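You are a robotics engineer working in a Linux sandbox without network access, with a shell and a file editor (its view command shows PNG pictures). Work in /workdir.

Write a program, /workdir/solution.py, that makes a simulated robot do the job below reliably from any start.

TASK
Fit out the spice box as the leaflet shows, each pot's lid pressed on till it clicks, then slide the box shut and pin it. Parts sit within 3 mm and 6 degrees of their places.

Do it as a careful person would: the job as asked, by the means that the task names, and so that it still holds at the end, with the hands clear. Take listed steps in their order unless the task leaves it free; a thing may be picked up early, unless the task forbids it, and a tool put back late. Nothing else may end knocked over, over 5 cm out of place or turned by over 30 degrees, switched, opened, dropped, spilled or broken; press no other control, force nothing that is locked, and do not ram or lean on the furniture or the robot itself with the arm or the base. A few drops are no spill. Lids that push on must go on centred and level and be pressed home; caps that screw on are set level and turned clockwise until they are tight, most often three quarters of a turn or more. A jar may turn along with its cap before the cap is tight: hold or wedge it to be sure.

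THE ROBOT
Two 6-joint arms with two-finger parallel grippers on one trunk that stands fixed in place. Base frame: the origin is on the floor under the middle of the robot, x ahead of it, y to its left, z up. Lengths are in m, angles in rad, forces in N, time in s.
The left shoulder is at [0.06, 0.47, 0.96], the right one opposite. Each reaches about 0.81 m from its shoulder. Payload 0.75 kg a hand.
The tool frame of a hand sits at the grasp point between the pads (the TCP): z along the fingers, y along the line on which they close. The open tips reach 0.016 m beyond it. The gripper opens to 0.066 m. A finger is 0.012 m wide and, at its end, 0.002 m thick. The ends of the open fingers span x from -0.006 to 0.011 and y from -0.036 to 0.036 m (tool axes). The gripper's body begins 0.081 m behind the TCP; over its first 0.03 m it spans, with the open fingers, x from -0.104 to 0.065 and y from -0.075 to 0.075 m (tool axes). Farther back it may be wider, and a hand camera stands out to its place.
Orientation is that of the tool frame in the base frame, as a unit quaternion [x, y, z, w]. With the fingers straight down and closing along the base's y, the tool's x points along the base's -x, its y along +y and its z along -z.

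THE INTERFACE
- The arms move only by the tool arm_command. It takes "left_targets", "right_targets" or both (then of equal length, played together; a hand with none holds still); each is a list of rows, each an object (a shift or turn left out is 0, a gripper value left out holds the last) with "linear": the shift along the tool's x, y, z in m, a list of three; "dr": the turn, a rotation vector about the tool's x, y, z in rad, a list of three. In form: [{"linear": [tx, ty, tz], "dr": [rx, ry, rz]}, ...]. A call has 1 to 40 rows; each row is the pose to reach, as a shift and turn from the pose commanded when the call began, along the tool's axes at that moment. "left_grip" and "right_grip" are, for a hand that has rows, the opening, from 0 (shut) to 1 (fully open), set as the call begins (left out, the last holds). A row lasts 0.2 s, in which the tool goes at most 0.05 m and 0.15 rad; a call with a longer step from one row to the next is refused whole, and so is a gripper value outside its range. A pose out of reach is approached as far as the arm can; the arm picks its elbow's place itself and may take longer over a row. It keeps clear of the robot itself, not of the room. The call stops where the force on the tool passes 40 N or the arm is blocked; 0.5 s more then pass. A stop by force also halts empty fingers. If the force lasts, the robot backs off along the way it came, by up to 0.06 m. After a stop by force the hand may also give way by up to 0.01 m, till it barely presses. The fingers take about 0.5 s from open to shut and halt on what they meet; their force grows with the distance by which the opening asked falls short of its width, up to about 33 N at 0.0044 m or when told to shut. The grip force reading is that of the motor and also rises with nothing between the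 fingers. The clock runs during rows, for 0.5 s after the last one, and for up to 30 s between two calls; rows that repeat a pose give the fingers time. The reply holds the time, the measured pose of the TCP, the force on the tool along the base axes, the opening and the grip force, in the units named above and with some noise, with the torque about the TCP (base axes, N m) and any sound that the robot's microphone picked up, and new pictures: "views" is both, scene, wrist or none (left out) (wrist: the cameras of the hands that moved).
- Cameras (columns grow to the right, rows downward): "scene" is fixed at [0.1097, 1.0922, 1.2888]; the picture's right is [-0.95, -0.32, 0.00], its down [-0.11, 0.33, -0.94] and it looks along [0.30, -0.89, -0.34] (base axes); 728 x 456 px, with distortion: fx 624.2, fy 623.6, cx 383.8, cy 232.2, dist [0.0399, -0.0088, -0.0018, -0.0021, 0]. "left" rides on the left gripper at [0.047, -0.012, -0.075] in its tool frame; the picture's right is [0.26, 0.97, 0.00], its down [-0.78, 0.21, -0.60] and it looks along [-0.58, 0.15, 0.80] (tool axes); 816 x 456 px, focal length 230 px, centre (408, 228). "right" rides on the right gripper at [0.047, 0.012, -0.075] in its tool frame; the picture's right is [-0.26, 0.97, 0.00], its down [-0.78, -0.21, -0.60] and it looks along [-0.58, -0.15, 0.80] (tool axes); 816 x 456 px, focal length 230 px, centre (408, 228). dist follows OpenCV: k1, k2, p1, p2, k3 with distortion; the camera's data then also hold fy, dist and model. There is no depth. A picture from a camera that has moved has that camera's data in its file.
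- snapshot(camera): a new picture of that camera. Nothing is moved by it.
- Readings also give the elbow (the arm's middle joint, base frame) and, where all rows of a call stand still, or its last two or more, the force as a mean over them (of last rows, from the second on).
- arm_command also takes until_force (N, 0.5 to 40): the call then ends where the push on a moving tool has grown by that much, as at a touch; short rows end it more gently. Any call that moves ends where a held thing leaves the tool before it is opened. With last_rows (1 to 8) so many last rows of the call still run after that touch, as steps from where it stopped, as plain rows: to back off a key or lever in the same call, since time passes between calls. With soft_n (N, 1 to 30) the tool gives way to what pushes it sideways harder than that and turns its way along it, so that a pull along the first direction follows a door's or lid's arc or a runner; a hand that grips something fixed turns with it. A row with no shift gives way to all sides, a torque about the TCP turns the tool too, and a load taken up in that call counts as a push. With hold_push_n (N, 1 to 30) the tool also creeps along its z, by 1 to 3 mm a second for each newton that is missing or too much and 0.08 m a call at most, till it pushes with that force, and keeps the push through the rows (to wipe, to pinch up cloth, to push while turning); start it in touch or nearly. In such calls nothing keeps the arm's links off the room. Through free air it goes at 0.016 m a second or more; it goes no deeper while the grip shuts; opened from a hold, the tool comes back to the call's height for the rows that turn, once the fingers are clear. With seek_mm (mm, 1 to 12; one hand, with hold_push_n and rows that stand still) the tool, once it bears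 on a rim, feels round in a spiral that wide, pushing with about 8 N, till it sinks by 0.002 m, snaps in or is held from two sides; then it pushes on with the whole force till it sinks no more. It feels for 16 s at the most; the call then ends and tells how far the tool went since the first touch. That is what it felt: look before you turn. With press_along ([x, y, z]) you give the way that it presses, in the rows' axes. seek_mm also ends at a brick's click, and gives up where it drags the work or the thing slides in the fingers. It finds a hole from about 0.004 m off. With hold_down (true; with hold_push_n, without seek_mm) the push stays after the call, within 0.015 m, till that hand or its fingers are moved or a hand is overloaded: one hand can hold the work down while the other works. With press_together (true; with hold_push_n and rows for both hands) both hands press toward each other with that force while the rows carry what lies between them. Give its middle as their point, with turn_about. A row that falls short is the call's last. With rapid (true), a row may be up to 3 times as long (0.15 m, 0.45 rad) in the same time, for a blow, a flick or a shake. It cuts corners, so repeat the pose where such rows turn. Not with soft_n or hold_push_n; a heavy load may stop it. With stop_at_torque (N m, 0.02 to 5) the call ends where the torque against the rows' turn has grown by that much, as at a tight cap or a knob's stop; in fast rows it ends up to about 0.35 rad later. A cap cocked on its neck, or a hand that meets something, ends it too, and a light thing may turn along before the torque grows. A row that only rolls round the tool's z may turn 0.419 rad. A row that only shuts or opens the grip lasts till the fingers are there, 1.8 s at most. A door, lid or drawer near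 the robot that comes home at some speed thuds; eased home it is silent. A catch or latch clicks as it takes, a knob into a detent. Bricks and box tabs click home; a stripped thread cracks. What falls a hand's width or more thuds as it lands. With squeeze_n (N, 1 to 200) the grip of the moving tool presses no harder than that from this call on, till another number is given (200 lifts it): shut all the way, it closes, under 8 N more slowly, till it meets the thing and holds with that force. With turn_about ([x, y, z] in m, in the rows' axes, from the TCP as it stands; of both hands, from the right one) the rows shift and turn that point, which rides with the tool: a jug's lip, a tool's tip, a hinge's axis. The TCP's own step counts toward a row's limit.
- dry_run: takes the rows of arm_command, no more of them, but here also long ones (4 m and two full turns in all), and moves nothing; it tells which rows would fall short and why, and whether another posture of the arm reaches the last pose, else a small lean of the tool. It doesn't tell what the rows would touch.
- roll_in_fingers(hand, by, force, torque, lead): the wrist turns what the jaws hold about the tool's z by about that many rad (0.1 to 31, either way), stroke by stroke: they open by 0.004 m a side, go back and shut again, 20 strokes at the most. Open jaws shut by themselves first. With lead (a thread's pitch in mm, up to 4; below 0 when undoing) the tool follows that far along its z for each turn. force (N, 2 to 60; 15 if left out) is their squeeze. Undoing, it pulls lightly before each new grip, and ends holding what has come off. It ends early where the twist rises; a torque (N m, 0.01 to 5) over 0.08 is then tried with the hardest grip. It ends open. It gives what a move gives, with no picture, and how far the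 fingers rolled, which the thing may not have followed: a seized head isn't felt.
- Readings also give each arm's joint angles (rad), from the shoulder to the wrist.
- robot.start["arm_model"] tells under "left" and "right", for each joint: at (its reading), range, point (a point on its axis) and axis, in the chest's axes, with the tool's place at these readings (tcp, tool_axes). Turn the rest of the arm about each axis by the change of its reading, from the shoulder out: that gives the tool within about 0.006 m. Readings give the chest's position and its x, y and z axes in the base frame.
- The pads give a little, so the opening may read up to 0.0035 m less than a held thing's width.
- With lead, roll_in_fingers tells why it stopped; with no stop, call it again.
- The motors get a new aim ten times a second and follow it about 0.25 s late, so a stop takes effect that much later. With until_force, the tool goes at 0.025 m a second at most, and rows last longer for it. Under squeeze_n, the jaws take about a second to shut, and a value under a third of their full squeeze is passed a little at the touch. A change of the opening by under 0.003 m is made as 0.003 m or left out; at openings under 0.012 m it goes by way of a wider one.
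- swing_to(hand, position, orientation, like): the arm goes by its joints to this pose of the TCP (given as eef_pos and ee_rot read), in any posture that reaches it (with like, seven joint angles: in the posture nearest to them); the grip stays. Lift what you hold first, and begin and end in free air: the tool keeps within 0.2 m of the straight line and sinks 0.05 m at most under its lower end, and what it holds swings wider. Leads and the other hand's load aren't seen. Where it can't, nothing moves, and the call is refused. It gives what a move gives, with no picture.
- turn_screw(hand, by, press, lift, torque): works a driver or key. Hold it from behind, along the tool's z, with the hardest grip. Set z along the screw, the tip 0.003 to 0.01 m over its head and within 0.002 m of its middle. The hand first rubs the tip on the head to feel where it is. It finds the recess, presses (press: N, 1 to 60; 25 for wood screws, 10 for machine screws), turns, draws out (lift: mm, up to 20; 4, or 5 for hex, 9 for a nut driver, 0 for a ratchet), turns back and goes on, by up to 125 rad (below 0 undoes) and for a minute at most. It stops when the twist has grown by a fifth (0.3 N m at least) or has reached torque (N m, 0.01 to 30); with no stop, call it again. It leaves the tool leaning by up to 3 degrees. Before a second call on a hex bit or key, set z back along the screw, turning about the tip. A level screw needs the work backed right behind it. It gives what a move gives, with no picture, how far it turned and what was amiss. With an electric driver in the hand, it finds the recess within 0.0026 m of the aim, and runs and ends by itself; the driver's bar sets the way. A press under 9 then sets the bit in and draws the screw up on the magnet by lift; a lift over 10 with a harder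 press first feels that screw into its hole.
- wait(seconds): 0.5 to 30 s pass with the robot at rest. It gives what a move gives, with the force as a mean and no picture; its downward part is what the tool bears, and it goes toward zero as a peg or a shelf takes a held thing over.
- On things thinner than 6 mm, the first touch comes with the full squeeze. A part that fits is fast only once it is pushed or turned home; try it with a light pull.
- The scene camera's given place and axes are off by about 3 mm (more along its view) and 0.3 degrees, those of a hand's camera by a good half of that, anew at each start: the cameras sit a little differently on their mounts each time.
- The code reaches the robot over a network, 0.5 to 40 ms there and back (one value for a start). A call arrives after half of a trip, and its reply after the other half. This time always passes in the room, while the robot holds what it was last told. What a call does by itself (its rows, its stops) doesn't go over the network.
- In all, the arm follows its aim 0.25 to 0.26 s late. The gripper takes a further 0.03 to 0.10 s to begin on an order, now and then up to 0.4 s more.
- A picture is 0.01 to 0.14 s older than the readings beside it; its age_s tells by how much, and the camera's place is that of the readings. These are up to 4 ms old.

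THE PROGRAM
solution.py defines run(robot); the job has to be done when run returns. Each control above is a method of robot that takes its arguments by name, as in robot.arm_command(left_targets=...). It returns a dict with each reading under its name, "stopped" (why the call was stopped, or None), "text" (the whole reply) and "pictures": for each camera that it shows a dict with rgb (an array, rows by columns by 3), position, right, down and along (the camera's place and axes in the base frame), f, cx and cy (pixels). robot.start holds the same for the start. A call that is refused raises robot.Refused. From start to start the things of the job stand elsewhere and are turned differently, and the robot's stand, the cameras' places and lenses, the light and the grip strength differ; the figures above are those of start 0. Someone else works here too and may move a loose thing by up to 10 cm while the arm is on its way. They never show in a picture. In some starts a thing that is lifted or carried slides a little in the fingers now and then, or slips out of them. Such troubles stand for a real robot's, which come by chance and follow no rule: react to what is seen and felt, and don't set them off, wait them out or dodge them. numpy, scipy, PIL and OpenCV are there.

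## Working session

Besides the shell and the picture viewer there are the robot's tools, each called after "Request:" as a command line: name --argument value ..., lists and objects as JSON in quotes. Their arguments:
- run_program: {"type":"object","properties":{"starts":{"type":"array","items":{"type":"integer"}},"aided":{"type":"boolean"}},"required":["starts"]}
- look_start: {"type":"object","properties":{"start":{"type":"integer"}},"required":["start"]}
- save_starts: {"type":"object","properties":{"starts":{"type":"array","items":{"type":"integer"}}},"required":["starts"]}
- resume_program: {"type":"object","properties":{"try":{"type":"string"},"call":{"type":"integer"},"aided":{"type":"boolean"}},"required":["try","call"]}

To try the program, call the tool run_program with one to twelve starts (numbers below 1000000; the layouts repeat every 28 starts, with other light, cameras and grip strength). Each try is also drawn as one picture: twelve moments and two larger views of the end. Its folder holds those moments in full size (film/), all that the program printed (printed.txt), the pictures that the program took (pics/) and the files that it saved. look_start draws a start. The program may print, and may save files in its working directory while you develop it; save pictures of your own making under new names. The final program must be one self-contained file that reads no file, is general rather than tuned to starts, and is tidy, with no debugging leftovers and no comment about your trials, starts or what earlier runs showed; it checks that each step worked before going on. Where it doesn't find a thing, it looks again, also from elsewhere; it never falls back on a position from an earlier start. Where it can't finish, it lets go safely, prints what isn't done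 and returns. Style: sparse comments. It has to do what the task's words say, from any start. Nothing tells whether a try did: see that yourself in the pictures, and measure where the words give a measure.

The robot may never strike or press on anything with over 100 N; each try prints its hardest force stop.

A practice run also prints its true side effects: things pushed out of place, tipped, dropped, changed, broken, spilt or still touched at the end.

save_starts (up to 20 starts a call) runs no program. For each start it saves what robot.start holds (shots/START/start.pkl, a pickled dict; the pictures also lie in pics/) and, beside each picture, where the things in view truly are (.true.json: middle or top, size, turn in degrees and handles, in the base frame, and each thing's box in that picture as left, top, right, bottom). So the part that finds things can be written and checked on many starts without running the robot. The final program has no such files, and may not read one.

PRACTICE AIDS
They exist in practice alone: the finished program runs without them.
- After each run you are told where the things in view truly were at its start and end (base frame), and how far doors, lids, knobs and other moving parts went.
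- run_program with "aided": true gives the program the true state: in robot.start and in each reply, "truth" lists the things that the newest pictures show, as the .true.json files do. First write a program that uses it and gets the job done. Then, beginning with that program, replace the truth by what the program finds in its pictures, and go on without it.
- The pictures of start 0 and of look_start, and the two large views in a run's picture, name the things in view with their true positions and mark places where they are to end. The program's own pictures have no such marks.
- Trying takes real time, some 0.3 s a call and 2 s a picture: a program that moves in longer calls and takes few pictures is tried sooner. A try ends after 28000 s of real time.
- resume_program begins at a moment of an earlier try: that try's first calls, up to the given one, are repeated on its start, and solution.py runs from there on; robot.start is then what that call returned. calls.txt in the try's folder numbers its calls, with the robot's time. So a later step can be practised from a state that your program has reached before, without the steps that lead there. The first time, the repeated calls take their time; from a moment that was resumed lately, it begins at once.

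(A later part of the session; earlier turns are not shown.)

```bash
cd /workdir; cat src/50_hands.py src/55_room.py
```

```text
# ---------------------------------------------------------------- looking, taking and putting

PAD = np.array([3, 0, 13]) * MM
HOVER = 0.04
LOOKOUTS = [(0.35, 0.1, 0), (0.42, 0.1, 0.25), (0.52, 0.15, 0.4), (0.55, 0.42, 0.4), (0.43, 0.42, 0.25), (0.33, 0.33, 0)]

# For things whose pose in the fingers is hard to see: how freely they may shift in depth, and tilt (rad) if firm and if slid.
PLAYS = {"divider": (0.2, 0.003, 0.003), "pin": (1.0, 0.008, 0.008), "pot lid": (1.0, 0.015, 0.025)}

Way = namedtuple("Way", "cost arm grip turn")


def above(T, height):
    return T + np.outer(np.r_[UP, 0], (0, 0, 0, height))


def within(A, B, shift, turn):
    d = twist(inv(A) @ B)
    return np.linalg.norm(d[:3]) < shift and np.linalg.norm(d[3:]) < turn


def between_pads(T, deeper=True):
    """The part of a small motion in the tool frame that the shut jaws allow."""
    return frame(PAD) @ nudge(twist(frame(-PAD) @ T @ frame(PAD)) * (1, 0, deeper, 0, 1, 0)) @ frame(-PAD)


class Grip:
    """A hand pose in a thing's frame; `turns` are the thing's poses that come to the same hold.

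    Lengths in mm: the width held, the openings to come and to go with, and the room that the hand needs.
    """

    def __init__(self, point, yaw, lean, width, opening, release, cost=0.0, rest=np.eye(4), tight=2.5, turns=TURNS[:1]):
        R = pointing(yaw, lean)
        self.tool, self.turns = inv(rest) @ frame(np.array(point) * MM - R @ PAD, R), turns
        self.width, self.opening, self.release, self.tight = np.array([width, opening, release, tight]) * MM
        self.cost = cost + abs(lean)


class Hands:
    def __init__(self, robot):
        self.robot = robot
        self.left, self.right = self.arms = [Arm(robot, "left"), Arm(robot, "right")]
        self.world = World(self.arms, make_things())
        self.things = {thing.name: thing for thing in self.world.things}
        self.askew = False

    def side(self, arm):
        return 1 if arm is self.left else -1

    def family(self, thing):
        return [t for t in self.world.things if thing and (t is thing or t.holder is thing)]

    def travel(self, arm, goal, gap=None):
        """Take the hand to a pose, only as high over the things as it must go."""
        start, load = arm.pose, self.family(arm.held)
        P = hand_points(round(max(arm.gap, gap or 0), 3))
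        if arm.held:
            P = np.vstack([P, arm.held.points(arm.held.local)])
        floor = TABLE + 0.035 * any(not t.known for t in self.world.things)
        middle = (start[:3, 3] + goal[:3, 3]) / 2
        back = 0.3 * (arm.shoulder - middle) * (1, 1, 0) + middle
        ahead = pointing(np.arctan2(*(back - arm.shoulder)[1::-1]))
        for z in np.arange(min(start[2, 3], goal[2, 3], 1.0), 1.01, 0.015):
            ends = [above(T, max(z - T[2, 3], 0)) for T in (start, goal)]
            for via in ([], *([frame((*back[:2], z), R)] for R in (start[:3, :3], goal[:3, :3], ahead))):
                poses = [start, ends[0], *via, ends[1], goal]
                legs = [arm.route(A, B) if np.abs(A - B).max() > 1e-6 else [] for A, B in zip(poses, poses[1:])]
                if all(leg is not None for leg in legs):
                    sweep = (apply(arm.fk(q), P) for leg in legs[1:-1] for q in leg)
                    if all(min(Q[:, 2].min() - floor, self.world.clearance(Q, load, 0.5)) > 0.011 for Q in sweep):
                        return arm.follow([q for leg in legs for q in leg], gap)
        raise Trouble(f"no free way for the {arm.name} arm")

    def park(self, arm):
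        rest = frame((0.24, 0.52 * self.side(arm), 0.98), pointing(0))
        if np.linalg.norm(arm.error(rest)[:3]) > 0.05:
            self.travel(arm, rest)

    def use(self, arm):
        self.park(self.right if arm is self.left else self.left)

    def look(self, arm, seek=(), gap=None):
        view = arm.look(gap)
        if arm.held:
            self.feel(view)
        view.seen = self.world.observe(view, seek)
        return view

    def feel(self, view):
        """Measure how the held thing sits in the fingers."""
        arm, thing = view.arm, view.arm.held
        lever = np.eye(6)
        lever[:3, 3:] = np.cross(apply(inv(arm.taken), PAD), np.eye(3)).T
        lever = lever @ np.kron(np.eye(2), arm.taken[:3, :3].T)
        (deep, tilt, droop), leans = PLAYS.get(thing.kind, (1.0, 0.03, 0.15)), [0]
        if thing.kind == "pin" and arm.fresh:  # it may have lain with its tip on the table, or been knocked
            tilt, droop, leans = 0.03, 0.03, 0.065 * np.arange(-2, 3)
        guesses = [inv(arm.mount) @ frame(PAD, rot((0, lean, 0))) @ frame(-PAD) @ arm.taken for lean in leans]
        plays = spread(1.2 * MM, 0.5 * MM, 1.2 * MM * deep, 0.012, tilt, 0.012), spread(4 * MM, 0.8 * MM, 4 * MM * deep, 0.012, droop, 0.012)
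        others = self.world.occluders(view, thing)
        firm, slid = (view.scan(thing.in_hand, guesses, lever @ play @ lever.T, others) for play in plays)
        for match in (firm, slid):
            match.quality *= np.abs(rotvec(arm.mount @ match.X @ inv(arm.taken))[::2]).max() < 0.06
        match = slid if slid.quality > firm.quality + 0.06 else firm
        self.note(f"feel {thing.name} q {firm.quality:.2f} {slid.quality:.2f} seen {match.seen:.2f} gap {arm.gap * 1000:.1f}", twist(frame(-PAD) @ arm.mount @ match.X @ arm.hold.tool @ frame(PAD)) * 1000)
        shown = match.seen > (0.5 if thing.kind == "pin" else 0.1)
        self.askew = shown and match.quality < 0.55
        if shown and not self.askew:
            thing.local, arm.fresh = arm.mount @ match.X, False
            arm.taken = between_pads(thing.local @ inv(arm.taken), match is slid) @ arm.taken

    def survey(self):
        """Calibrate the cameras and find the things."""
        world, views = self.world, []
        wanted = [thing for thing in world.things if "divider" not in thing.name]
        for arm in (self.right, self.left):
            self.use(arm)
            for k, (x, y, lean) in enumerate(LOOKOUTS):
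                self.travel(arm, frame((x, y * self.side(arm), 0.97), pointing(0, lean)))
                if k == 0:
                    calibrate_camera(arm, [(arm.look(gap).rgb, arm.gap) for gap in (MAX_GAP, 0.045, 0.03)])
                for gap in sorted((0.005, MAX_GAP), key=lambda gap: abs(gap - arm.gap)):
                    views.append(self.look(arm, [t for t in wanted if not t.known], gap))
                    views[-1].cache.clear()
        for arm in self.arms:
            world.doubt(arm, 0.002, 0.012)
        for thing in wanted:
            world.loosen(thing, 0.003, 0.02)
        for view in views:
            world.observe(view, [t for t in wanted if not t.known])
            view.cache.clear()
        world.find_furniture(views[::2])

    def inspect(self, point, seek, earlier=()):
        """Look at a point, from another side than the earlier views did."""
        holding = [arm for arm in self.arms if arm.held]
        point, height = np.r_[point[:2], TABLE + 0.02], 0.12 + 0.05 * bool(holding) + RNG.uniform(0, 0.03)
        sides = [unit(view.camera[:3, 3] - point) for view in earlier]
        options = []
        for arm in holding or self.arms:
            for R in (pointing(k * np.pi / 6, lean) for k in range(12) for lean in (0, 0.25, 0.5)):
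                for ahead in (0.09, 0.0)[:1 + bool(earlier)]:
                    T = frame(point - R @ (-ahead, 0, height), R)
                    apart = min((np.linalg.norm(unit((T @ arm.mount)[:3, 3] - point) - side) for side in sides), default=0)
                    options.append((arm.strain(T) + np.hypot(*R[:2, 2]) + RNG.uniform(0, 0.8) - 4 * min(apart, 0.5), arm, T))
        for cost, arm, T in sorted(options, key=lambda option: option[0]):
            if cost < np.inf and self.world.clearance(apply(T, hand_points(MAX_GAP)), self.family(arm.held)) > 0.02:
                self.use(arm)
                self.travel(arm, T, None if holding else MAX_GAP)
                return self.look(arm, seek)
        raise Trouble("no hand can look at that place")

    def find(self, thing):
        """Look for a thing, first round the place where it was, then all over the table."""
        def look_at(point, earlier=()):
            return self.inspect(point, [thing] + [t for t in self.world.things if not t.known and t is not thing], earlier)

        last, views = thing.pose if thing.known else thing.last, []
        for k in range(0 if last is None else 4):
            views.append(look_at(apply(last, thing.shape.middle) + RNG.normal(0, 0.01 * k, 3), views))
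            if thing in views[-1].seen:
                return
        thing.lose()
        if views and self.world.trace(views, thing):
            return
        for point in spots((0.42,), np.linspace(-0.48, 0.36, 5), 0) + spots((0.64,), np.linspace(0.36, -0.48, 5), 0):
            if thing in look_at(point).seen:
                return
        raise Trouble(f"the {thing.name} is nowhere to be seen")

    def best_pose(self, grip, poses, costs, gap, ignore, limit=np.inf):
        """Of some poses of a thing, the cheapest at which the hand has room with this grip: its cost and number."""
        best = None
        for k in np.argsort(costs)[:60]:
            if costs[k] >= limit:
                break
            Q = apply(poses[k] @ grip.tool, hand_points(gap))
            if Q[:, 2].min() < TABLE + 1 * MM:
                continue
            room = self.world.clearance(np.vstack([Q + h * UP for h in (0, 0.02, 0.05)]), ignore)
            if room > grip.tight and costs[k] + 100 * max(0.01 - room, 0) < limit:
                limit, best = costs[k] + 100 * max(0.01 - room, 0), k
        return limit, best

    def ways(self, thing, grips, arms, ignore=(), spare=1.5):
        """The ways to take a thing where it lies, from the cheapest to those that cost `spare` more."""
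        options = [(arm.strain(thing.pose @ grip.turns @ grip.tool) + grip.cost, arm, grip) for arm in arms for grip in grips]
        ways, limit = [], np.inf
        for costs, arm, grip in sorted(options, key=lambda option: option[0].min()):
            cost, k = self.best_pose(grip, thing.pose @ grip.turns, costs, grip.opening, [*self.family(thing), *ignore], limit)
            if k is not None:
                ways.append(Way(cost, arm, grip, grip.turns[k]))
                limit = min(limit, cost + spare)
        return sorted(ways, key=lambda way: way.cost)

    def plan(self, thing, ways, goals, costs=0.0):
        """The cheapest of the ways to get a thing to one of the goals: the way, and the goal's number."""
        limit, best = np.inf, (None, None)
        for way in ways:
            total = way.cost + costs + way.arm.strain(goals @ way.grip.tool)
            limit, k = self.best_pose(way.grip, goals, total, way.grip.release, self.family(thing), limit)
            best = best if k is None else (way, k)
        return best

    def take(self, thing, way):
        """Pick a thing up; False if it is not where it was thought to be."""
        arm, grip, planned = way.arm, way.grip, thing.pose
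        self.use(arm)
        self.travel(arm, above(planned @ way.turn @ grip.tool, HOVER), grip.opening)
        for height in (0.018, 0.0):
            seen = thing in self.look(arm, [thing]).seen
            self.note("take", thing.name, seen, twist(inv(planned) @ thing.pose) * 1000 if thing.known else None)
            if not (thing.known and (seen or height == 0) and within(planned, thing.pose, 0.007, 0.12)):
                arm.rise(0.02)
                if not seen:
                    self.find(thing)
                return False
            T = above(thing.pose @ way.turn @ grip.tool, height)
            arm.move(T, step=0.007)
            if arm.error(T)[2] < -0.006:
                raise Trouble(f"the fingers came down on something at the {thing.name}")
            arm.trim(T, height=(1 if height == 0 else 3) * MM)
        self.note("err", arm.error(T) * 1000)
        arm.taken = between_pads(inv(arm.pose) @ thing.pose @ way.turn @ grip.tool) @ inv(grip.tool)
        arm.grip(0, 5)
        self.note("gap", round(arm.gap * 1000, 1), arm.error(T) * 1000)
        if not max(0.3 * grip.width, grip.width - 4.5 * MM) < arm.gap < grip.width + 2.5 * MM:
            arm.grip(grip.opening)
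            raise Trouble(f"the fingers did not close on the {thing.name} as they should")
        if thing.home is None or thing.place is not None and not thing.perched:
            thing.home = thing.settled(thing.pose)
        thing.put_in(arm, arm.taken)
        arm.held, arm.hold, arm.fresh = thing, grip, True
        return True

    def hand_for(self, arm, T, height=0.0):
        """The hand's pose that holds the thing this high above the pose T."""
        return above(T, height) @ inv(arm.held.local)

    def steer(self, arm, T, lead=(0, 0, 0), **tolerances):
        """Move the held thing to a nearby pose; its point `lead` matters most. False if it comes down on something."""
        goal = self.hand_for(arm, T)
        arm.move(goal, step=0.007)
        if arm.error(goal)[2] < -0.005:
            return False
        arm.trim(goal, point=apply(arm.held.local, lead), **tolerances)
        return True

    def lift(self, arm):
        arm.rise(0.022)
        self.look(arm)

    def let_go(self, arm, holder=None):
        thing, T = arm.held, arm.held.pose
        arm.held, thing.trust = None, 2
        if holder:
            thing.put_in(holder, inv(holder.pose) @ T)
        else:
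            self.world.lay(thing, T, 0.002, 0.04)
        arm.grip(arm.hold.release, 5)
        arm.rise(HOVER)

    def put_down(self, arm, T):
        self.travel(arm, self.hand_for(arm, T, 0.025))
        for attempt in range(5):
            self.look(arm)
            aim = shifted(T, attempt * 0.6 * MM * heading(2.4 * attempt))
            self.steer(arm, above(aim, 0.014), side=(0.5 if arm.held.kind == "divider" else 1.5) * MM, height=3 * MM)
            goal = self.hand_for(arm, aim, -0.001)
            arm.move(goal, step=0.005)
            if arm.error(goal)[2] > -0.007:
                break
            self.note("put_down stuck", arm.error(goal) * 1000)
        self.let_go(arm)

    def best_goal(self, arm, goals):
        """The number of the goal to which the held thing is best carried, if any."""
        return self.plan(arm.held, [Way(0, arm, arm.hold, None)], goals)[1]

    def put_back(self, arm):
        arm.rise(HOVER)
        self.look(arm)
        goals = arm.held.home @ arm.hold.turns
        self.put_down(arm, goals[self.best_goal(arm, goals) or 0])

    def note(self, *words):
        pass
# ---------------------------------------------------------------- making room

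LEANS = (0, 0.15, 0.3, 0.45, 0.6, 0.75, 0.9, 1.0)
FLIPS = (0, np.pi)


def pin_grip(flip, lean, roll=0.0, aside=0.0, skew=None):
    """A grip on the lying pin's head, rolled about it or off centre (mm); or on its shaft, which the jaws then turn by `skew`."""
    if skew is None:
        turn = frame((0, aside * MM, 0), rot((0, 0, roll)))
        return Grip((15.5, 0, 8.3), flip, lean, 14, 28, 22, 2 * abs(roll) + abs(aside) / 5, PIN_LYING, -2 if aside else 2, turn[None])
    pivot = inv(PIN_LYING) @ frame((-6 * MM, 0, 0))
    turn = pivot @ upright(0, 0, 0, skew) @ inv(pivot)
    return Grip((-6, 0, 6.5), flip, lean, 5.8, 18 + 24 * abs(skew), 14, 1 + abs(skew), PIN_LYING, 2, turn[None])


def far_grips(z):
    """Grips short of the middle of a pot or its lid, for when that is out of reach."""
    return [Grip((-x, 0, z), 0, lean, 2 * np.sqrt(625 - max(x - 5, 0) ** 2), 66, 62, x / 6, turns=TURNS)
            for x in (4, 8, 12, 15, 18) for lean in (0.75, 0.83, 0.91, 1.0)]


# Grips to carry each kind of thing with.
CARRY = {
    "box": [Grip(point, yaw + flip, lean, 9, 30, 22) for flip in FLIPS for lean in LEANS[:5]
            for point, yaw in [((x, y, 50), 0) for x in (-22, 17) for y in (-66.5, 66.5)] + [((-69, y, 50), np.pi / 2) for y in (-20, 20)]],
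    "sliding lid": [Grip((64, 0, 10 + 4 * lean), side * np.pi / 2, lean, 14, 30, 24) for side in (-1, 1) for lean in LEANS[:6]],
    "pot": [Grip((0, 0, 17), 0, lean, 50, 66, 62, turns=TURNS) for lean in LEANS] + far_grips(24),
    "pot lid": [Grip((0, 0, 13 + 3 * np.cos(lean) + 5 * np.sin(lean)), 0, lean, 14, 30, 20, tight=1.5, turns=TURNS) for lean in LEANS]
               + far_grips(9.5),
    "pin": [pin_grip(flip, lean, *way) for lean in LEANS for flip in FLIPS
            for way in [(roll, aside) for roll in (0, -0.1, 0.1, -0.22, 0.22) for aside in (0, -6.5, 6.5)]
            + [(0, 0, skew) for skew in (-0.7, -0.35, 0, 0.35, 0.7)]]}


class Mover(Hands):
    """Rearranges the loose things on the table."""

    def loose(self):
        return [t for t in self.world.things if t.kind in CARRY and t.place is not None]

    def zone(self, thing, height):
        """Points of a thing, and those of the hand that will come for it, up to a height above the table."""
        P = [thing.points()]
        if thing.kind in CARRY and thing.kind != "box":
            for way in self.ways(thing, CARRY[thing.kind], self.arms, self.loose(), 0)[:1]:
                P.append(apply(thing.pose @ way.turn @ way.grip.tool, hand_points(way.grip.opening)))
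        P = np.vstack(P)
        return P[(P[:, 2] < TABLE + height) | (np.arange(len(P)) < len(thing.shape.points))]

    def relocate(self, thing, merit, extra=np.zeros((0, 3)), reserved=None, gain=0.3):
        """Carry a thing to the spot that `merit` finds cheapest, or first something that lies there; False if nothing is gained.

        extra are points in the thing's frame that need room as well; reserved are points on the table to keep away from.
        """
        world, rest = self.world, thing.rest
        xs, ys = np.arange(world.corner[0] + 0.03, 0.68, 0.018), np.arange(world.corner[1] + 0.03, 0.42, 0.018)
        bases = (np.array([upright(x, y, TABLE) for x in xs for y in ys])[:, None] @ TURNS[:24 if thing.turns else 1]).reshape(-1, 4, 4)
        inside = world.on_table(placed(bases, footprint(thing.points(rest), 0.02)))
        bases = np.vstack([[thing.pose @ inv(rest)], bases[inside > 0.012]])
        costs = merit(bases @ rest) + np.r_[0, (5 if thing.turns else 15) * np.maximum(0.06 - inside[inside > 0.012], 0)]
        keep = np.union1d(0, np.argsort(costs + np.linalg.norm(bases[:, :3, 3] - bases[0, :3, 3], axis=1))[:6000])
        bases, costs = bases[keep], costs[keep]

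        own = footprint(np.vstack([thing.points(rest), apply(rest, extra)]))
        P, height = placed(bases, own), thing.points(rest)[:, 2].max() + 0.01
        others = [t for t in world.things if t.place is not None and t is not thing]
        fixed = [apply(world.stand, spots((-0.01, STAND_SIZE[0]), (-STAND_HALF, STAND_HALF), 0))] + [reserved] * (reserved is not None)
        gaps = np.array([distance_from(outline, P) for outline in [self.zone(t, height) for t in others] + fixed])
        crowding = np.where(gaps > 0.008, 25 * np.maximum(0.03 - gaps, 0), np.inf)
        movable = [t for t in others if t.kind in CARRY and t.kind != "box" and reserved is None]
        present = np.inf if thing.perched else costs[0] + crowding[:, 0].sum()
        if np.isfinite(present) and present < (costs + np.minimum(crowding, 2.0).sum(0)).min() + gain:
            return False

        ways = self.ways(thing, CARRY[thing.kind], self.arms, spare=2.5)
        if not ways:
            return self.unblock(thing)
        goals = bases[:, None] @ TURNS[:1 if thing.turns else 24:2] @ rest
        costs = costs + np.linalg.norm(bases[:, :3, 3] - bases[0, :3, 3], axis=1)
        carry = np.min([way.cost + way.arm.strain(goals @ way.grip.tool).min(1) for way in ways[:24]], 0)
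        while True:
            price = np.array([2.0 if t in movable else np.inf for t in others] + [np.inf] * len(fixed))[:, None]
            total = costs + np.minimum(crowding, price).sum(0)
            total[(total > present - gain) | (np.arange(len(total)) == 0)] = np.inf
            best = (total + carry).argmin()
            offenders = [t for t, cost in zip(others, crowding[:, best]) if cost > 2.0]
            if not offenders or np.isinf(total[best]):
                break
            if self.stow(offenders[0], P[best]):
                return True
            movable.remove(offenders[0])
        total[np.isinf(crowding).any(0)] = np.inf
        some = np.argsort(total + carry)[:300]
        goals = goals[some].reshape(-1, 4, 4)
        way, k = self.plan(thing, ways, goals, np.repeat(total[some], len(goals) // len(some)))
        self.note("relocate", thing.name, "present %.2f" % present, way and (way.arm.name, round(way.cost, 2), round(way.grip.cost, 2), twist(goals[k] @ inv(rest))[[0, 1, 5]] * 1000, "total %.2f" % total[some][k * len(some) // len(goals)]))
        if way and self.take(thing, way):
            self.lift(way.arm)
            self.put_down(way.arm, goals[k])
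        return way is not None

    def ease(self, poses, grips, arms):
        """How hard it is to take a thing at these poses; beyond reach it grows with the distance."""
        cost = np.min([arm.strain(poses[:, None] @ grip.turns[::3] @ grip.tool).min(1) + grip.cost for arm in arms for grip in grips], 0)
        far = np.min([np.linalg.norm(poses[:, :2, 3] - arm.shoulder[:2], axis=1) for arm in arms], 0)
        return np.where(np.isfinite(cost), 2 * cost, 20 * far)

    def stow(self, thing, reserved):
        """Move a thing out of the way."""
        grips = [grip for grip in CARRY[thing.kind] if grip.cost < 0.5]
        arms = [self.right] if thing.turns else self.arms
        return self.relocate(thing, lambda poses: self.ease(poses, grips, arms) / 2, reserved=reserved)

    def unblock(self, thing):
        """Move a neighbour that keeps the hand from a thing."""
        others = [t for t in self.loose() if t is not thing and t not in self.waiting]
        for way in self.ways(thing, CARRY[thing.kind], self.arms, others, 0)[:1]:
            Q = apply(thing.pose @ way.turn @ way.grip.tool, hand_points(way.grip.opening))
            for other in sorted(others, key=lambda t: t.shape.distance(apply(inv(t.pose), Q)))[:2]:
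                self.waiting.append(thing)
                try:
                    if self.stow(other, np.vstack([thing.points(), Q[Q[:, 2] < other.points()[:, 2].max() + 0.01]])):
                        return True
                finally:
                    self.waiting.pop()
        return False
```

```bash
cd /workdir; cat src/60_job.py
```

```text
# ---------------------------------------------------------------- the job

FLOOR, GROOVE, RIM, LID_ON_POT = 0.0063, 0.057, 0.0687, 0.026
SHUT = upright(0.0025, 0, GROOVE)
PINNED = upright(0.0665, 0, 0.044)
OUTSIDE = shifted(SHUT, (0.15, 0, 0.0025))
NOSE = (-0.071, 0, 0)
SKEW = 0.35
WALL_TOPS = np.array([T @ turn for T in (upright(0, -0.0665, RIM), upright(0, 0.0665, RIM), upright(-0.069, 0, RIM, np.pi / 2))
                      for turn in TURNS[::12]])

# Grips to fit each kind of thing with.
FIT = {
    "divider": [Grip((-x * np.cos(flip), 0, 29), flip, lean, 4, 20, 12, x * 0.02) for x in (16, 24) for flip in FLIPS for lean in LEANS[:4]],
    "pot": [Grip((0, y, 28.5), 0, lean, 4, 16, 8, tight=-1, turns=TURNS) for y in (-23, 23) for lean in LEANS[:2]],
    "pot lid": CARRY["pot lid"][:2],
    "sliding lid": [Grip((64, 0, 10 + 4 * lean), side * np.pi / 2, lean, 14, 30, 24, 2.0 * (side > 0)) for side in (-1, 1) for lean in LEANS[:2]],
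    "pin": [pin_grip(0, -0.6, roll) for roll in (0, -0.1, 0.1)]}


def cell(colour, z, out=0.032):
    x, y = COLOUR_CELLS[colour]
    return upright(-0.0025 + out * x, out * y, z)


class Job(Mover):
    def __init__(self, robot):
        super().__init__(robot)
        self.box, self.waiting, self.shoves = self.things["box"], [], 0

    def get_ready(self):
        world, rack = self.world, self.things["rack"]
        self.survey()
        for thing in (rack, self.box):
            self.find(thing)
        rack.shape = rack_shape(False)
        for name, x in (("lower divider", -0.02), ("upper divider", 0.02)):
            world.lay(self.things[name], rack.pose @ upright(x, 0, 0, np.pi / 2), 0.002, 0.01)
            self.things[name].trust = 3

    def station(self, poses):
        """How hard it is for the right hand to work on the box at these poses."""
        arm = self.right
        far = np.linalg.norm(poses[:, :2, 3] - arm.shoulder[:2], axis=1)
        cost, near = 20 * far, far < 0.55
        ends = poses[near, None] @ [SHUT, OUTSIDE]
        slide = np.min([arm.strain(ends @ grip.tool).max(1) + grip.cost for grip in FIT["sliding lid"]], 0)
        pin = arm.strain(poses[near, None] @ PINNED @ TURNS[::2] @ FIT["pin"][0].tool).min(1)
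        overhang = self.world.on_table(ends[:, 1:, :3, 3]) < 0.03
        cost[near] = np.minimum(cost[near], 15 * np.maximum(far[near] - 0.46, 0) + slide + 0.5 * pin + overhang)
        return cost + 4 * np.maximum(-0.3 - poses[:, 1, 3], 0)

    def stow(self, thing, reserved):
        return self.relocate(thing, self.station, reserved=reserved) if thing is self.box else super().stow(thing, reserved)

    def arrange(self, wanted):
        """Know where everything is, put down what has fallen, and have the box where the right hand can work on it."""
        for thing in self.world.things:
            if not thing.known:
                self.find(thing)
        for thing in self.loose():
            if thing.perched and thing is not wanted:
                self.stow(thing, None)
        loaded = len(self.family(self.box)) > 1 or wanted.perched
        for _ in range(8):
            if loaded and self.station(self.box.pose[None])[0] < 4 or not self.relocate(self.box, self.station, gain=0.7):
                return

    def fetch(self, thing, seats):
        """Get a thing into the right hand with a grip that suits one of the seats in the box."""
        arm, grips = self.right, FIT[thing.kind]
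        if arm.held:
            if not self.box.known:
                self.find(self.box)
            if self.best_seat(seats) is not None:
                return
            self.put_back(arm)
        for _ in range(10):
            self.arrange(thing)
            way, _ = self.plan(thing, self.ways(thing, grips, [arm]), self.box.pose @ seats)
            self.note("fetch", thing.name, way and (round(way.cost, 2), round(way.grip.cost, 2)))
            if thing in self.loose() and (way is None or way.cost > 2) and self.bring(thing):
                continue
            if way is None:
                self.find(thing)
                break
            if self.take(thing, way):
                return self.lift(arm)
        raise Trouble(f"the {thing.name} could not be taken")

    def bring(self, thing):
        grips = FIT[thing.kind]
        hand = apply(grips[0].tool, hand_points(grips[0].opening))
        low = hand[apply(thing.rest, hand)[:, 2] < 0.075] if thing.turns else hand[:0]
        return self.relocate(thing, lambda poses: self.ease(poses, grips, [self.right]), low, gain=0.5)

    def best_seat(self, seats):
        k = self.best_goal(self.right, self.box.pose @ seats)
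        return None if k is None else seats[k]

    def hover(self, seats, height, seek=()):
        """Carry the held thing to above the best of the seats, with the box in sight; returns that seat."""
        arm, box = self.right, self.box
        for _ in range(4):
            planned, seat = box.pose, self.best_seat(seats)
            if seat is None:
                break
            self.travel(arm, self.hand_for(arm, planned @ seat, height))
            if box not in self.look(arm, [box, *seek]).seen:
                self.find(box)
            elif within(planned, box.pose, 0.008, 0.1):
                return seat
        raise Trouble(f"the {arm.held.name} could not be brought over the box")

    def watch(self, seat):
        """Look while the held thing may be touching the box; returns how far it is from its seat."""
        self.world.loosen(self.box, 0.6 * MM, 0.005)
        view = self.look(self.right, [self.box])
        self.note("rel", self.offset(seat) * 1000, self.box in view.seen, twist(self.box.pose)[[0, 1, 5]] * 1000)
        return self.offset(seat)

    def offset(self, seat):
        return twist(inv(self.box.pose @ seat) @ self.right.held.pose)

    def insert(self, seats, heights, play, guided=0, asides=(0, 0, 1.5, -1.5), skewed=0):
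        """Lower the held thing into the box in stages (mm), looking between them; returns the seat.

        It is lined up to within `play` until it is in touch with its guides; below `guided` it may stay stuck.
        Each new try aims a little aside. In the first `skewed` stages it is turned, to pass between the walls with room to spare.
        """
        arm, box = self.right, self.box
        for aside in asides:
            seat = self.hover(seats, heights[0] * MM)
            line = shifted(seat, aside * play * MM * unit((box.pose[:3, :3].T @ arm.pose[:3, 0]) * (1, 1, 0)))
            turned = max((line @ upright(0, 0, 0, yaw) for yaw in (-SKEW, SKEW)), key=lambda T: arm.room(self.hand_for(arm, box.pose @ T, 0.05)))
            stages = [above(turned if k <= skewed and skewed else line, height * MM) for k, height in enumerate(heights)]
            for k, stage in enumerate(stages[1:]):
                for _ in range(3):
                    sank = self.steer(arm, box.pose @ stage, side=0.7 * play * MM, height=2.5 * MM)
                    off = self.watch(above(stage, seat[2, 3] - stage[2, 3])) / MM
                    if not sank or off[2] < guided or np.abs(off[:2]).max() < play and np.abs(off[3:5]).max() < 25:
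                        break
                if not sank and off[2] > guided or off[2] < guided and np.abs(off[:2]).max() > 4.5 or abs(off[5]) > 60:
                    self.note("stuck")
                    break
                if not sank or stage is stages[-1]:
                    return seat
            for stage in stages[k::-1]:
                self.steer(arm, box.pose @ stage, side=1.5 * MM, height=3 * MM)
            arm.fresh = True
        raise Trouble(f"the {arm.held.name} does not go in")

    def press(self, seat, forces, until_heard=False):
        """Push the held thing down on to its seat, harder and harder; returns how high it stays."""
        arm, heard = self.right, self.right.heard
        goal = self.hand_for(arm, self.box.pose @ seat)
        for force in forces:
            arm.push(goal, -force * UP)
            self.note("push", force, arm.error(goal) * 1000)
            if until_heard and arm.heard > heard:
                break
        arm.push(goal, 0 * UP)
        return self.watch(seat)[2]

    def leave(self, seat):
        """Let go of the held thing in the box, where it settles at the height of its seat."""
        thing = self.right.held
        self.let_go(self.right, self.box)
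        thing.local = frame((*thing.local[:2, 3], seat[2, 3]), seat[:3, :3])

    def confirm(self, thing, seat, play):
        """Check that a part sits in its seat, from several sides if need be."""
        wanted, views = [self.box, thing], []
        for k in range(4):
            if k:
                thing.put_in(self.box, seat)
            views.append(self.inspect(thing.pose[:3, 3], wanted, views) if k else self.look(self.right, wanted))
            self.note("confirm", thing.name, thing in views[-1].seen, (thing.local[:3, 3] - seat[:3, 3]) * 1000)
            if thing in views[-1].seen and np.linalg.norm((thing.local - seat)[:2, 3]) < play:
                return
        raise Trouble(f"the {thing.name} is not in its place")

    def level(self, seats):
        """Stand the held divider on a wall of the box, which levels it in the fingers and shows how deep it hangs."""
        arm, box, divider = self.right, self.box, self.right.held
        arm.rise(max(TABLE + RIM + 0.04 - divider.pose[2, 3], 0))
        seat = self.best_seat(seats)
        parallel = WALL_TOPS if seat is None else WALL_TOPS[WALL_TOPS[:, :3, 0] @ seat[:3, 0] > 0.9]
        wall = self.hover(WALL_TOPS if self.best_seat(parallel) is None else parallel, 0.035)
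        self.steer(arm, above(box.pose @ wall, 0.008), side=1.0 * MM, height=3 * MM)
        self.watch(wall)
        arm.grip(0, squeeze=6)
        arm.push(self.hand_for(arm, box.pose @ wall), -4 * UP)
        arm.grip(0)
        self.watch(wall)
        hand = inv(box.pose @ wall) @ arm.pose
        slip = apply(hand, PAD) - apply(inv(divider.local), PAD)
        if abs(slip[2]) > 8 * MM:
            raise Trouble(f"the {divider.name} missed the wall")
        self.note("level", slip * 1000, twist(frame(-PAD) @ inv(hand) @ frame(slip * (1, 1, 0)) @ inv(divider.local) @ frame(PAD)) * 1000)
        divider.local = arm.taken = between_pads(inv(hand) @ frame(slip * (1, 1, 0)) @ inv(arm.taken)) @ arm.taken
        arm.rise(0.018)

    def tamp(self, divider, seat):
        """Push a divider that hangs in its guides home with the fingertips."""
        arm = self.right
        tips = [seat @ Grip((0, 0, 41), yaw, 0, 0, 0, 0).tool for yaw in (np.pi / 2, -np.pi / 2)]
        tips = min(tips, key=lambda T: arm.strain(self.box.pose @ T))
        self.travel(arm, above(self.box.pose @ tips, 0.055), 0.02)
        self.look(arm, [self.box])
        goal = self.box.pose @ tips
        arm.move(goal, step=0.005)
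        arm.push(goal, -10 * UP)
        high = -arm.error(goal)[2]
        self.note("tamp", high * 1000)
        arm.rise(HOVER)
        if high > 4 * MM:
            raise Trouble(f"the {divider.name} does not go down")

    def fit_divider(self, name, yaw, between):
        """`between` is the height above its seat (mm) at which it is between the walls but still over their ribs."""
        divider, seats = self.things[name], upright(-0.0025, 0, FLOOR, yaw) @ TURNS[::12]
        if divider.holder is self.box:
            self.tamp(divider, seats[0])
        else:
            again = self.right.held is divider
            self.fetch(divider, seats)
            if again:
                self.level(seats)
            seat = self.insert(seats, (80, 70, between + 1, between, *range(between - 9, 15, -12), 10), 1.0, between + 2, [0], 2)
            if self.offset(seat)[2] > 15 * MM or self.press(seat, (2, 5, 8)) > 3 * MM or self.askew:
                raise Trouble(f"the {name} does not go down")
            self.leave(seat)
        self.confirm(divider, seats[0], 3 * MM)

    def set_pot(self, colour):
        pot, seats = self.things[f"{colour} pot"], cell(colour, FLOOR, 0.0335) @ TURNS
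        if pot.holder is not self.box:
            self.fetch(pot, seats)
            seat = self.insert(seats, (80, 45, 10), 2.0)
            self.right.move(self.hand_for(self.right, self.box.pose @ seat, -0.001), step=0.005)
            self.leave(seat)
        self.confirm(pot, seats[0], 8 * MM)

    def press_lid(self, colour):
        arm, box, pot, lid = self.right, self.box, self.things[f"{colour} pot"], self.things[f"{colour} pot lid"]
        seats = cell(colour, FLOOR + LID_ON_POT) @ TURNS
        if lid.joined:
            self.find(lid)
            ways = self.ways(lid, FIT[lid.kind], [arm], [pot])
            if not (ways and self.take(lid, ways[0])):
                raise Trouble(f"the {lid.name} could not be taken again")
        else:
            self.fetch(lid, seats)
            self.hover(upright(*pot.local[:2, 3], FLOOR + LID_ON_POT) @ TURNS, 0.058, [pot])
            heard = arm.heard
            self.press(self.insert(upright(*pot.local[:2, 3], FLOOR + LID_ON_POT) @ TURNS, (55, 30, 10, 3), 1.2), (8, 14, 20, 26, 30), True)
            if arm.heard == heard:
                raise Trouble(f"the {lid.name} did not click")
            lid.joined = True
        seat = min(seats, key=lambda seat: abs(self.offset(seat)[5]))
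        for _ in range(3):
            if np.hypot(*self.offset(seat)[:2]) > 0.9 * MM:
                self.steer(arm, box.pose @ above(seat, self.offset(seat)[2]), side=0.5 * MM)
                self.watch(seat)
        self.leave(seat)
        pot.local = upright(*lid.local[:2, 3], FLOOR)
        self.confirm(lid, seat, 2.5 * MM)

    def advance(self, x, z=0.0):
        """Move the held sliding lid along the grooves until it is x short of shut; False if the box gives way instead."""
        self.steer(self.right, self.box.pose @ shifted(SHUT, (x, 0, z)), NOSE, side=1.0 * MM, height=1.0 * MM)
        return self.watch(SHUT)[0] < x + 3.5 * MM

    def thread(self):
        """Get the held sliding lid's nose into the grooves."""
        for z in np.array([2.5, 1.5, 3.5, 0.5, 4.5]) * MM:
            self.hover(OUTSIDE[None], 0.0)
            if all(self.advance(x, z - sink * MM) for x, sink in ((0.147, 0), (0.143, 0), (0.135, 1), (0.12, 2))):
                return
            self.advance(0.15, z)
        raise Trouble("the sliding lid does not go into its grooves")

    def shove(self, cover):
        """Push the sliding lid home with a finger behind its bar: held fast, it would bind in the grooves."""
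        arm, box = self.right, self.box
        way, _ = self.plan(cover, self.ways(cover, FIT[cover.kind], [arm], self.family(box)), box.pose @ SHUT[None])
        if way is None:
            raise Trouble("the sliding lid is out of reach")
        tool = above(way.grip.tool, 3 * MM)
        self.travel(arm, above(cover.pose @ tool, 0.02), MAX_GAP)
        self.look(arm, [box])
        arm.move(cover.pose @ tool)
        for short, step in ((0.006, 0.008), (-0.007, 0.003)):
            goal = box.pose @ shifted(SHUT, (short + 0.007 - MAX_GAP / 2, 0, 0)) @ tool
            arm.move(goal, step=step)
            self.note("shove", arm.error(goal) * 1000)
        arm.move(arm.pose @ frame(0.012 * tool[0, :3]))
        arm.rise(HOVER)
        cover.put_in(box, SHUT)
        self.world.loosen(box, 2 * MM, 0.01)

    def slide_shut(self):
        cover, self.box.shape = self.things["sliding lid"], box_shape()
        if not cover.joined:
            self.fetch(cover, OUTSIDE[None])
            self.thread()
            cover.joined = True
            if self.advance(0.09):
                self.advance(0.06)
            self.leave(SHUT)
        self.shoves += 1
        if self.shoves > 5:
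            raise Trouble("the sliding lid is jammed")
        self.shove(cover)
        self.confirm(cover, SHUT, 2.2 * MM)
        cover.local, self.box.shape = SHUT, box_shape(shut=True)

    def pin_it(self):
        arm, pin = self.right, self.things["pin"]
        if pin.holder is not self.box:
            self.fetch(pin, PINNED @ TURNS)
            seat = self.insert(PINNED @ TURNS, (50, 37, 34, 23, 12, 2), 1.1, 22)
            if self.press(seat, (2, 5)) > 4 * MM and self.press(seat, (10, 15)) > 4 * MM:
                self.put_back(arm)
                self.slide_shut()
                raise Trouble("the pin does not go down")
            self.leave(seat)
        pin.local = PINNED
        self.confirm(pin, PINNED, 4 * MM)

    def recover(self):
        """Get the hands clear after a mishap, and empty but for a divider, which is safest where it is."""
        for arm in self.arms:
            if arm.held and arm.held.joined:
                self.let_go(arm, self.box)
            if arm.emptied:
                arm.held.lose()
                arm.held = None
            if arm.held and arm.held.kind != "divider":
                self.put_back(arm)
            elif arm.pose[2, 3] < TABLE + 0.13:
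                arm.rise(HOVER)

    def persist(self, step, *arguments):
        """Try a step until it works; returns the last trouble if it does not."""
        for _ in range(8):
            try:
                self.recover()
                return step(*arguments)
            except (Trouble, ValueError, cv2.error) as trouble:
                last = trouble
                self.note("TROUBLE", trouble)
        return last

    def withdraw(self):
        for arm in self.arms:
            if arm.held:
                self.put_back(arm)
            self.park(arm)

    def steps(self):
        steps = [("find the parts", self.get_ready),
                 ("fit the lower divider", self.fit_divider, "lower divider", 0, 45),
                 ("fit the upper divider", self.fit_divider, "upper divider", np.pi / 2, 52)]
        steps += [(f"set in the {colour} pot", self.set_pot, colour) for colour in COLOUR_CELLS]
        steps += [(f"press on the {colour} lid", self.press_lid, colour) for colour in COLOUR_CELLS]
        return steps + [("slide the box shut", self.slide_shut), ("pin it", self.pin_it)]


def run(robot):
    job = Job(robot)
    steps = job.steps()
    for k, (_, *step) in enumerate(steps):
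        trouble = job.persist(*step)
        if trouble:
            print(f"Gave up: {trouble}. Not done: {', '.join(name for name, *_ in steps[k:])}.")
            break
    job.persist(job.withdraw)
```

```bash
cd /workdir; cat tools/dev.py tools/dv.py tools/off.py tools/smoke.py tools/sub.py tools/build.py; cat /tmp/t3.py; cat tools/brief.sh; cat tools/lids.py; ls runs | tail -40
```

```text
import pickle, traceback, time
np.set_printoptions(suppress=True,linewidth=170,precision=1)
class Tap:
    def __init__(s,robot): s.r=robot; s.start=robot.start; s.Refused=robot.Refused; s.log=[]; s.tag=''; s.n=0
    def __getattr__(s,k):
        def f(**kw):
            rep=getattr(s.r,k)(**kw); s.n+=1; s.log.append((s.tag,{a:b for a,b in rep.items() if a!='pictures'},{'call':k}))
            odd=[l for l in rep['text'].split('\n') if not l.startswith(('clock','left','right','chest')) and l.strip()]
            if odd or rep['stopped']: NOTE('   >>',rep['stopped'],odd)
            return rep
        return f
    def dump(s): pickle.dump((s.start,s.log,VIEWS),open('log.pkl','wb'))
VIEWS=[]; TAP=[]
def NOTE(*w):
    with open('notes.txt','a') as f: print('[%d v%d]'%(TAP[0].n,len(VIEWS)-1),*w,file=f)
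Hands.note=World.note=lambda s,*w:NOTE(*w)
_look=Hands.look
def look(s,arm,*a,**k):
    VIEWS.append(None); v=_look(s,arm,*a,**k); b=inv(v.camera)
    VIEWS[-1]=dict(png=cv2.imencode('.png',v.rgb)[1],hand=arm.name,q=v.q,offset=arm.offset,mount=arm.mount,gap=arm.gap,tone=arm.table_tone,X={t.name:b@t.pose for t in s.world.things if t.known},held=arm.held and arm.held.name,seen=[t.name for t in v.seen],n=TAP[0].n,truth=arm.reply.get('truth'))
    return v
Hands.look=look
def tapped(fn):
    def run(robot):
        r=Tap(robot); TAP[:]=[r]; t0=time.time()
        try: fn(r)
        except Exception: NOTE(traceback.format_exc()); print(traceback.format_exc()[-400:])
        finally: NOTE('real %.0f s'%(time.time()-t0)); r.dump()
    return run

RESUME=None
def CHECK(H,name):
    ref=lambda o:('@',o.name) if isinstance(o,(Thing,Arm)) else ('G',dict(o.__dict__)) if isinstance(o,Grip) else None if isinstance(o,tuple) else o
    pack=lambda o,skip:{k:ref(v) for k,v in o.__dict__.items() if k not in skip}
    S=dict(start={k:v for k,v in H.robot.start.items() if k in('arm_model','chest position') or k.startswith(('left','right'))},n=TAP[0].n,
      things={t.name:pack(t,('shape','rest','least','turns','sides','in_hand','in_box')) for t in H.world.things},arms={a.name:pack(a,('robot',))|{'reply':{k:v for k,v in a.reply.items() if k not in('pictures','arm_model')}} for a in H.arms},
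      world=pack(H.world,('arms','things')),job=pack(H,('robot','left','right','arms','world','things')))
    pickle.dump(S,open('ck_%s.pkl'%name,'wb')); NOTE('CHECK',name)
def BEGIN(robot,cls):
    if RESUME is None: return cls(robot)
    import base64
    S=pickle.loads(base64.b64decode(RESUME)); robot.start=S['start']; robot.n=S['n']; H=cls(robot); N={**H.things,'left':H.left,'right':H.right}
    def val(v):
        if isinstance(v,tuple) and len(v)==2 and isinstance(v[0],str):
            if v[0]=='@': return N[v[1]]
            if v[0]=='G': g=Grip.__new__(Grip); g.__dict__.update(v[1]); return g
        return v
    for o,d in [(N[k],d) for k,d in {**S['things'],**S['arms']}.items()]+[(H.world,S['world']),(H,S['job'])]:
        for k,v in d.items(): setattr(o,k,val(v))
    if len(H.world.cov)==54:
        old=H.world.cov; idx=list(range(12))+[12+6*k+j for k in range(14) for j in (0,1,5)]; H.world.cov=np.zeros((96,96)); H.world.cov[np.ix_(idx,idx)]=old
        for k,t in enumerate(H.world.things):
            t.index=slice(12+6*k,18+6*k); t.last=None
            if t.place is not None: t.place=upright(*t.place[:2],TABLE,t.place[2])@t.rest
    if H.things['sliding lid'].holder is H.box and H.at==12: H.box.shape=box_shape(True); H.things['sliding lid'].joined=True
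    if H.at: H.things['rack'].shape=rack_shape(False)
    return H
exec(open('/workdir/tools/lib.py').read())
def devviews(run):
    st,L,VS=rlog(run); th={t.name:t for t in make_things()}; out=[]
    for d in VS:
        if d is None: out.append(None); continue
        a=Arm(Fake(st),d['hand']); a.q,a.offset,a.mount,a.gap,a.table_tone=d['q'],d['offset'],d['mount'],d['gap'],d['tone']
        v=View(a,cv2.imdecode(d['png'],1)); v.d=d; out.append(v)
    return st,L,out,th
def ribs(gap=2.4,t=2,z1=39,z2=45,mouth=4.5,deep=5,cx=-2.5):
    L=[]
    for k in range(4):
        R=rot((0,0,k*np.pi/2))
        for s in (-1,1):
            x=62-deep
            P=[(x,s*gap,6.3),(x,s*gap,z1),(x,s*mouth,z2),(x,s*(mouth+t),z2-.8),(x,s*(gap+t),z1),(x,s*(gap+t),6.3)]
            l=outline(*P)+[((x,s*mouth,z2),(62,s*mouth,z2)),((x,s*(mouth+t),z2-.8),(62,s*(mouth+t),z2-.8))]
            L+=[np.array(e)@R.T+(cx,0,0) for e in l]
    return Shape(L,step=1.2)
exec(open('/workdir/tools/lib.py').read()); exec(open('/workdir/tools/dev.py').read())
import base64
NOTE=print; Hands.note=lambda s,*w:print(*w)
def restore(f):
    global RESUME
    RESUME=base64.b64encode(open(glob.glob('/workdir/runs/'+f)[0],'rb').read()); return BEGIN(Fake(None),Job)
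"""replay the survey's pictures of a recorded run through the present World"""
exec(open('/workdir/tools/dv.py').read())
for run in sys.argv[1:]:
    st,L,V,th=devviews(run); A={h:Arm(Fake(st),h) for h in('left','right')}; w=World(list(A.values()),make_things()); t0=time.time()
    wanted=[t for t in w.things if 'divider' not in t.name]; views=[]
    for v in V[:24]:
        a=A[v.d['hand']]; a.q,a.mount,a.gap=v.d['q'],v.d['mount'],v.d['gap']; u=View(a,v.rgb); w.observe(u,[t for t in wanted if not t.known]); u.cache.clear(); views.append(u)
    old={n:V[23].camera@X for n,X in V[23].d['X'].items()}
    print(run,'%.0f s'%(time.time()-t0),[(t.name,np.round(np.abs(t.pose-old[t.name])[:3,3].max()*1000,1).item()) if t.known and t.name in old else (t.name,t.known,t.name in old) for t in wanted])
    w.find_furniture(views[::2]); print(w.corner,twist(w.stand)*1000)
def sub(f,a,b):
    import glob
    f=glob.glob('/workdir/src/%s*'%f)[0]; s=open(f).read(); assert s.count(a)==1,(f,a,s.count(a)); open(f,'w').write(s.replace(a,b))
def cut(f,a,b,new):
    import glob
    f=glob.glob('/workdir/src/%s*'%f)[0]; s=open(f).read(); assert s.count(a)==1,(f,a,s.count(a)); i=s.index(a); j=s.index(b,i+1) if b else len(s); open(f,'w').write(s[:i]+new+s[j:])
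import sys,glob,base64,pickle
s=''.join(open(f).read().rstrip('\n')+'\n\n\n' for f in sorted(glob.glob('/workdir/src/*.py'))).rstrip('\n')+'\n'
for f in sys.argv[1:]:
    if f.endswith('.pkl'):
        f=glob.glob(f)[0]; b=open(f,'rb').read(); s+='\nRESUME=%r\n'%base64.b64encode(b); print('resume',f.split('/')[-2],'call',pickle.loads(b)['n'])
    else: s+='\n\n'+open(f).read()
open('/workdir/solution.py','w').write(s); compile(s,'solution.py','exec'); print(len(s.split('\n')),'lines')
exec(open('/workdir/tools/dv.py').read())
import os
for run in ['024_start140','024_start133','024_start135','024_start137','024_start139','022_start130','022_start131','022_start132']:
    st,L,V,th=devviews(run); print(run)
    for k,v in enumerate(V):
        if v and v.d['held']=='sliding lid' and 'red pot lid' in v.d['X'] and np.linalg.norm((v.d['X']['red pot lid']-v.d['X']['box'])[:3,3])<.07:
            X=v.d['X']['box']; rel=twist(inv(X@SHUT)@v.d['X']['sliding lid'])*1000
            if abs(rel[1])>10 or abs(rel[2])>10: continue
            oth=[(th[n].shape,Y) for n,Y in v.d['X'].items() if n!='box']
            m=v.fit(th['box'].shape,X,spread(.001,.001,.001,.005,.005,.005),oth)
            print('  ',k,np.round(rel,1),'q %.2f seen %.2f like %.2f'%(m.quality,m.seen,v.likeness(th['box'].shape,m.X,oth)),'box' in v.d['seen'])
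# brief.sh RUN FROM TO
awk "/===== $2/,/===== $3/" /workdir/runs/$1/notes.txt | grep -v CHECK | sed -E 's/ +/ /g; s/\[ /[/g; s/ (True|False) \[[^]]*\]$/ \1/' | cut -c1-150
import re,sys,glob
for f in sorted(sum((glob.glob('/workdir/runs/%s*/notes.txt'%a) for a in sys.argv[1:]),[])):
    out=[]
    for sec in open(f).read().split('===== ')[1:]:
        if not sec.startswith('press on'): continue
        s=''
        for l in sec.split('\n'):
            n=re.findall(r'-?\d+\.\d*',l.split('] ',1)[-1].split('[',1)[-1])
            if '] push' in l: s+=' %s:%.0f'%(l.split()[3],-float(n[2]))
            elif '>>' in l: s+=' *' if 'click' in l or 'snap' in l else ' ?'
            elif 'TROUBLE' in l: s+=' T'
            elif 'stuck' in l: s+=' S'
            elif '] rel' in l and float(n[2])<6: s+=' (%.0f)'%float(n[2])
        out.append(s)
    if out: print(f.split('/')[-2][-3:],' |'.join(out))
019_start119
019_start120
019_start121
019_start122
019_start123
020_start124
020_start125
020_start126
020_start127
020_start128
020_start129
021_start129
022_start130
022_start131
022_start132
022_start133
022_start134
022_start135
022_start136
022_start137
022_start138
022_start139
023_start133
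023_start135
023_start137
023_start139
023_start140
023_start141
023_start142
023_start143
023_start144
023_start145
023_start146
023_start147
024_start133
024_start135
024_start137
024_start139
024_start140
024_start141
```

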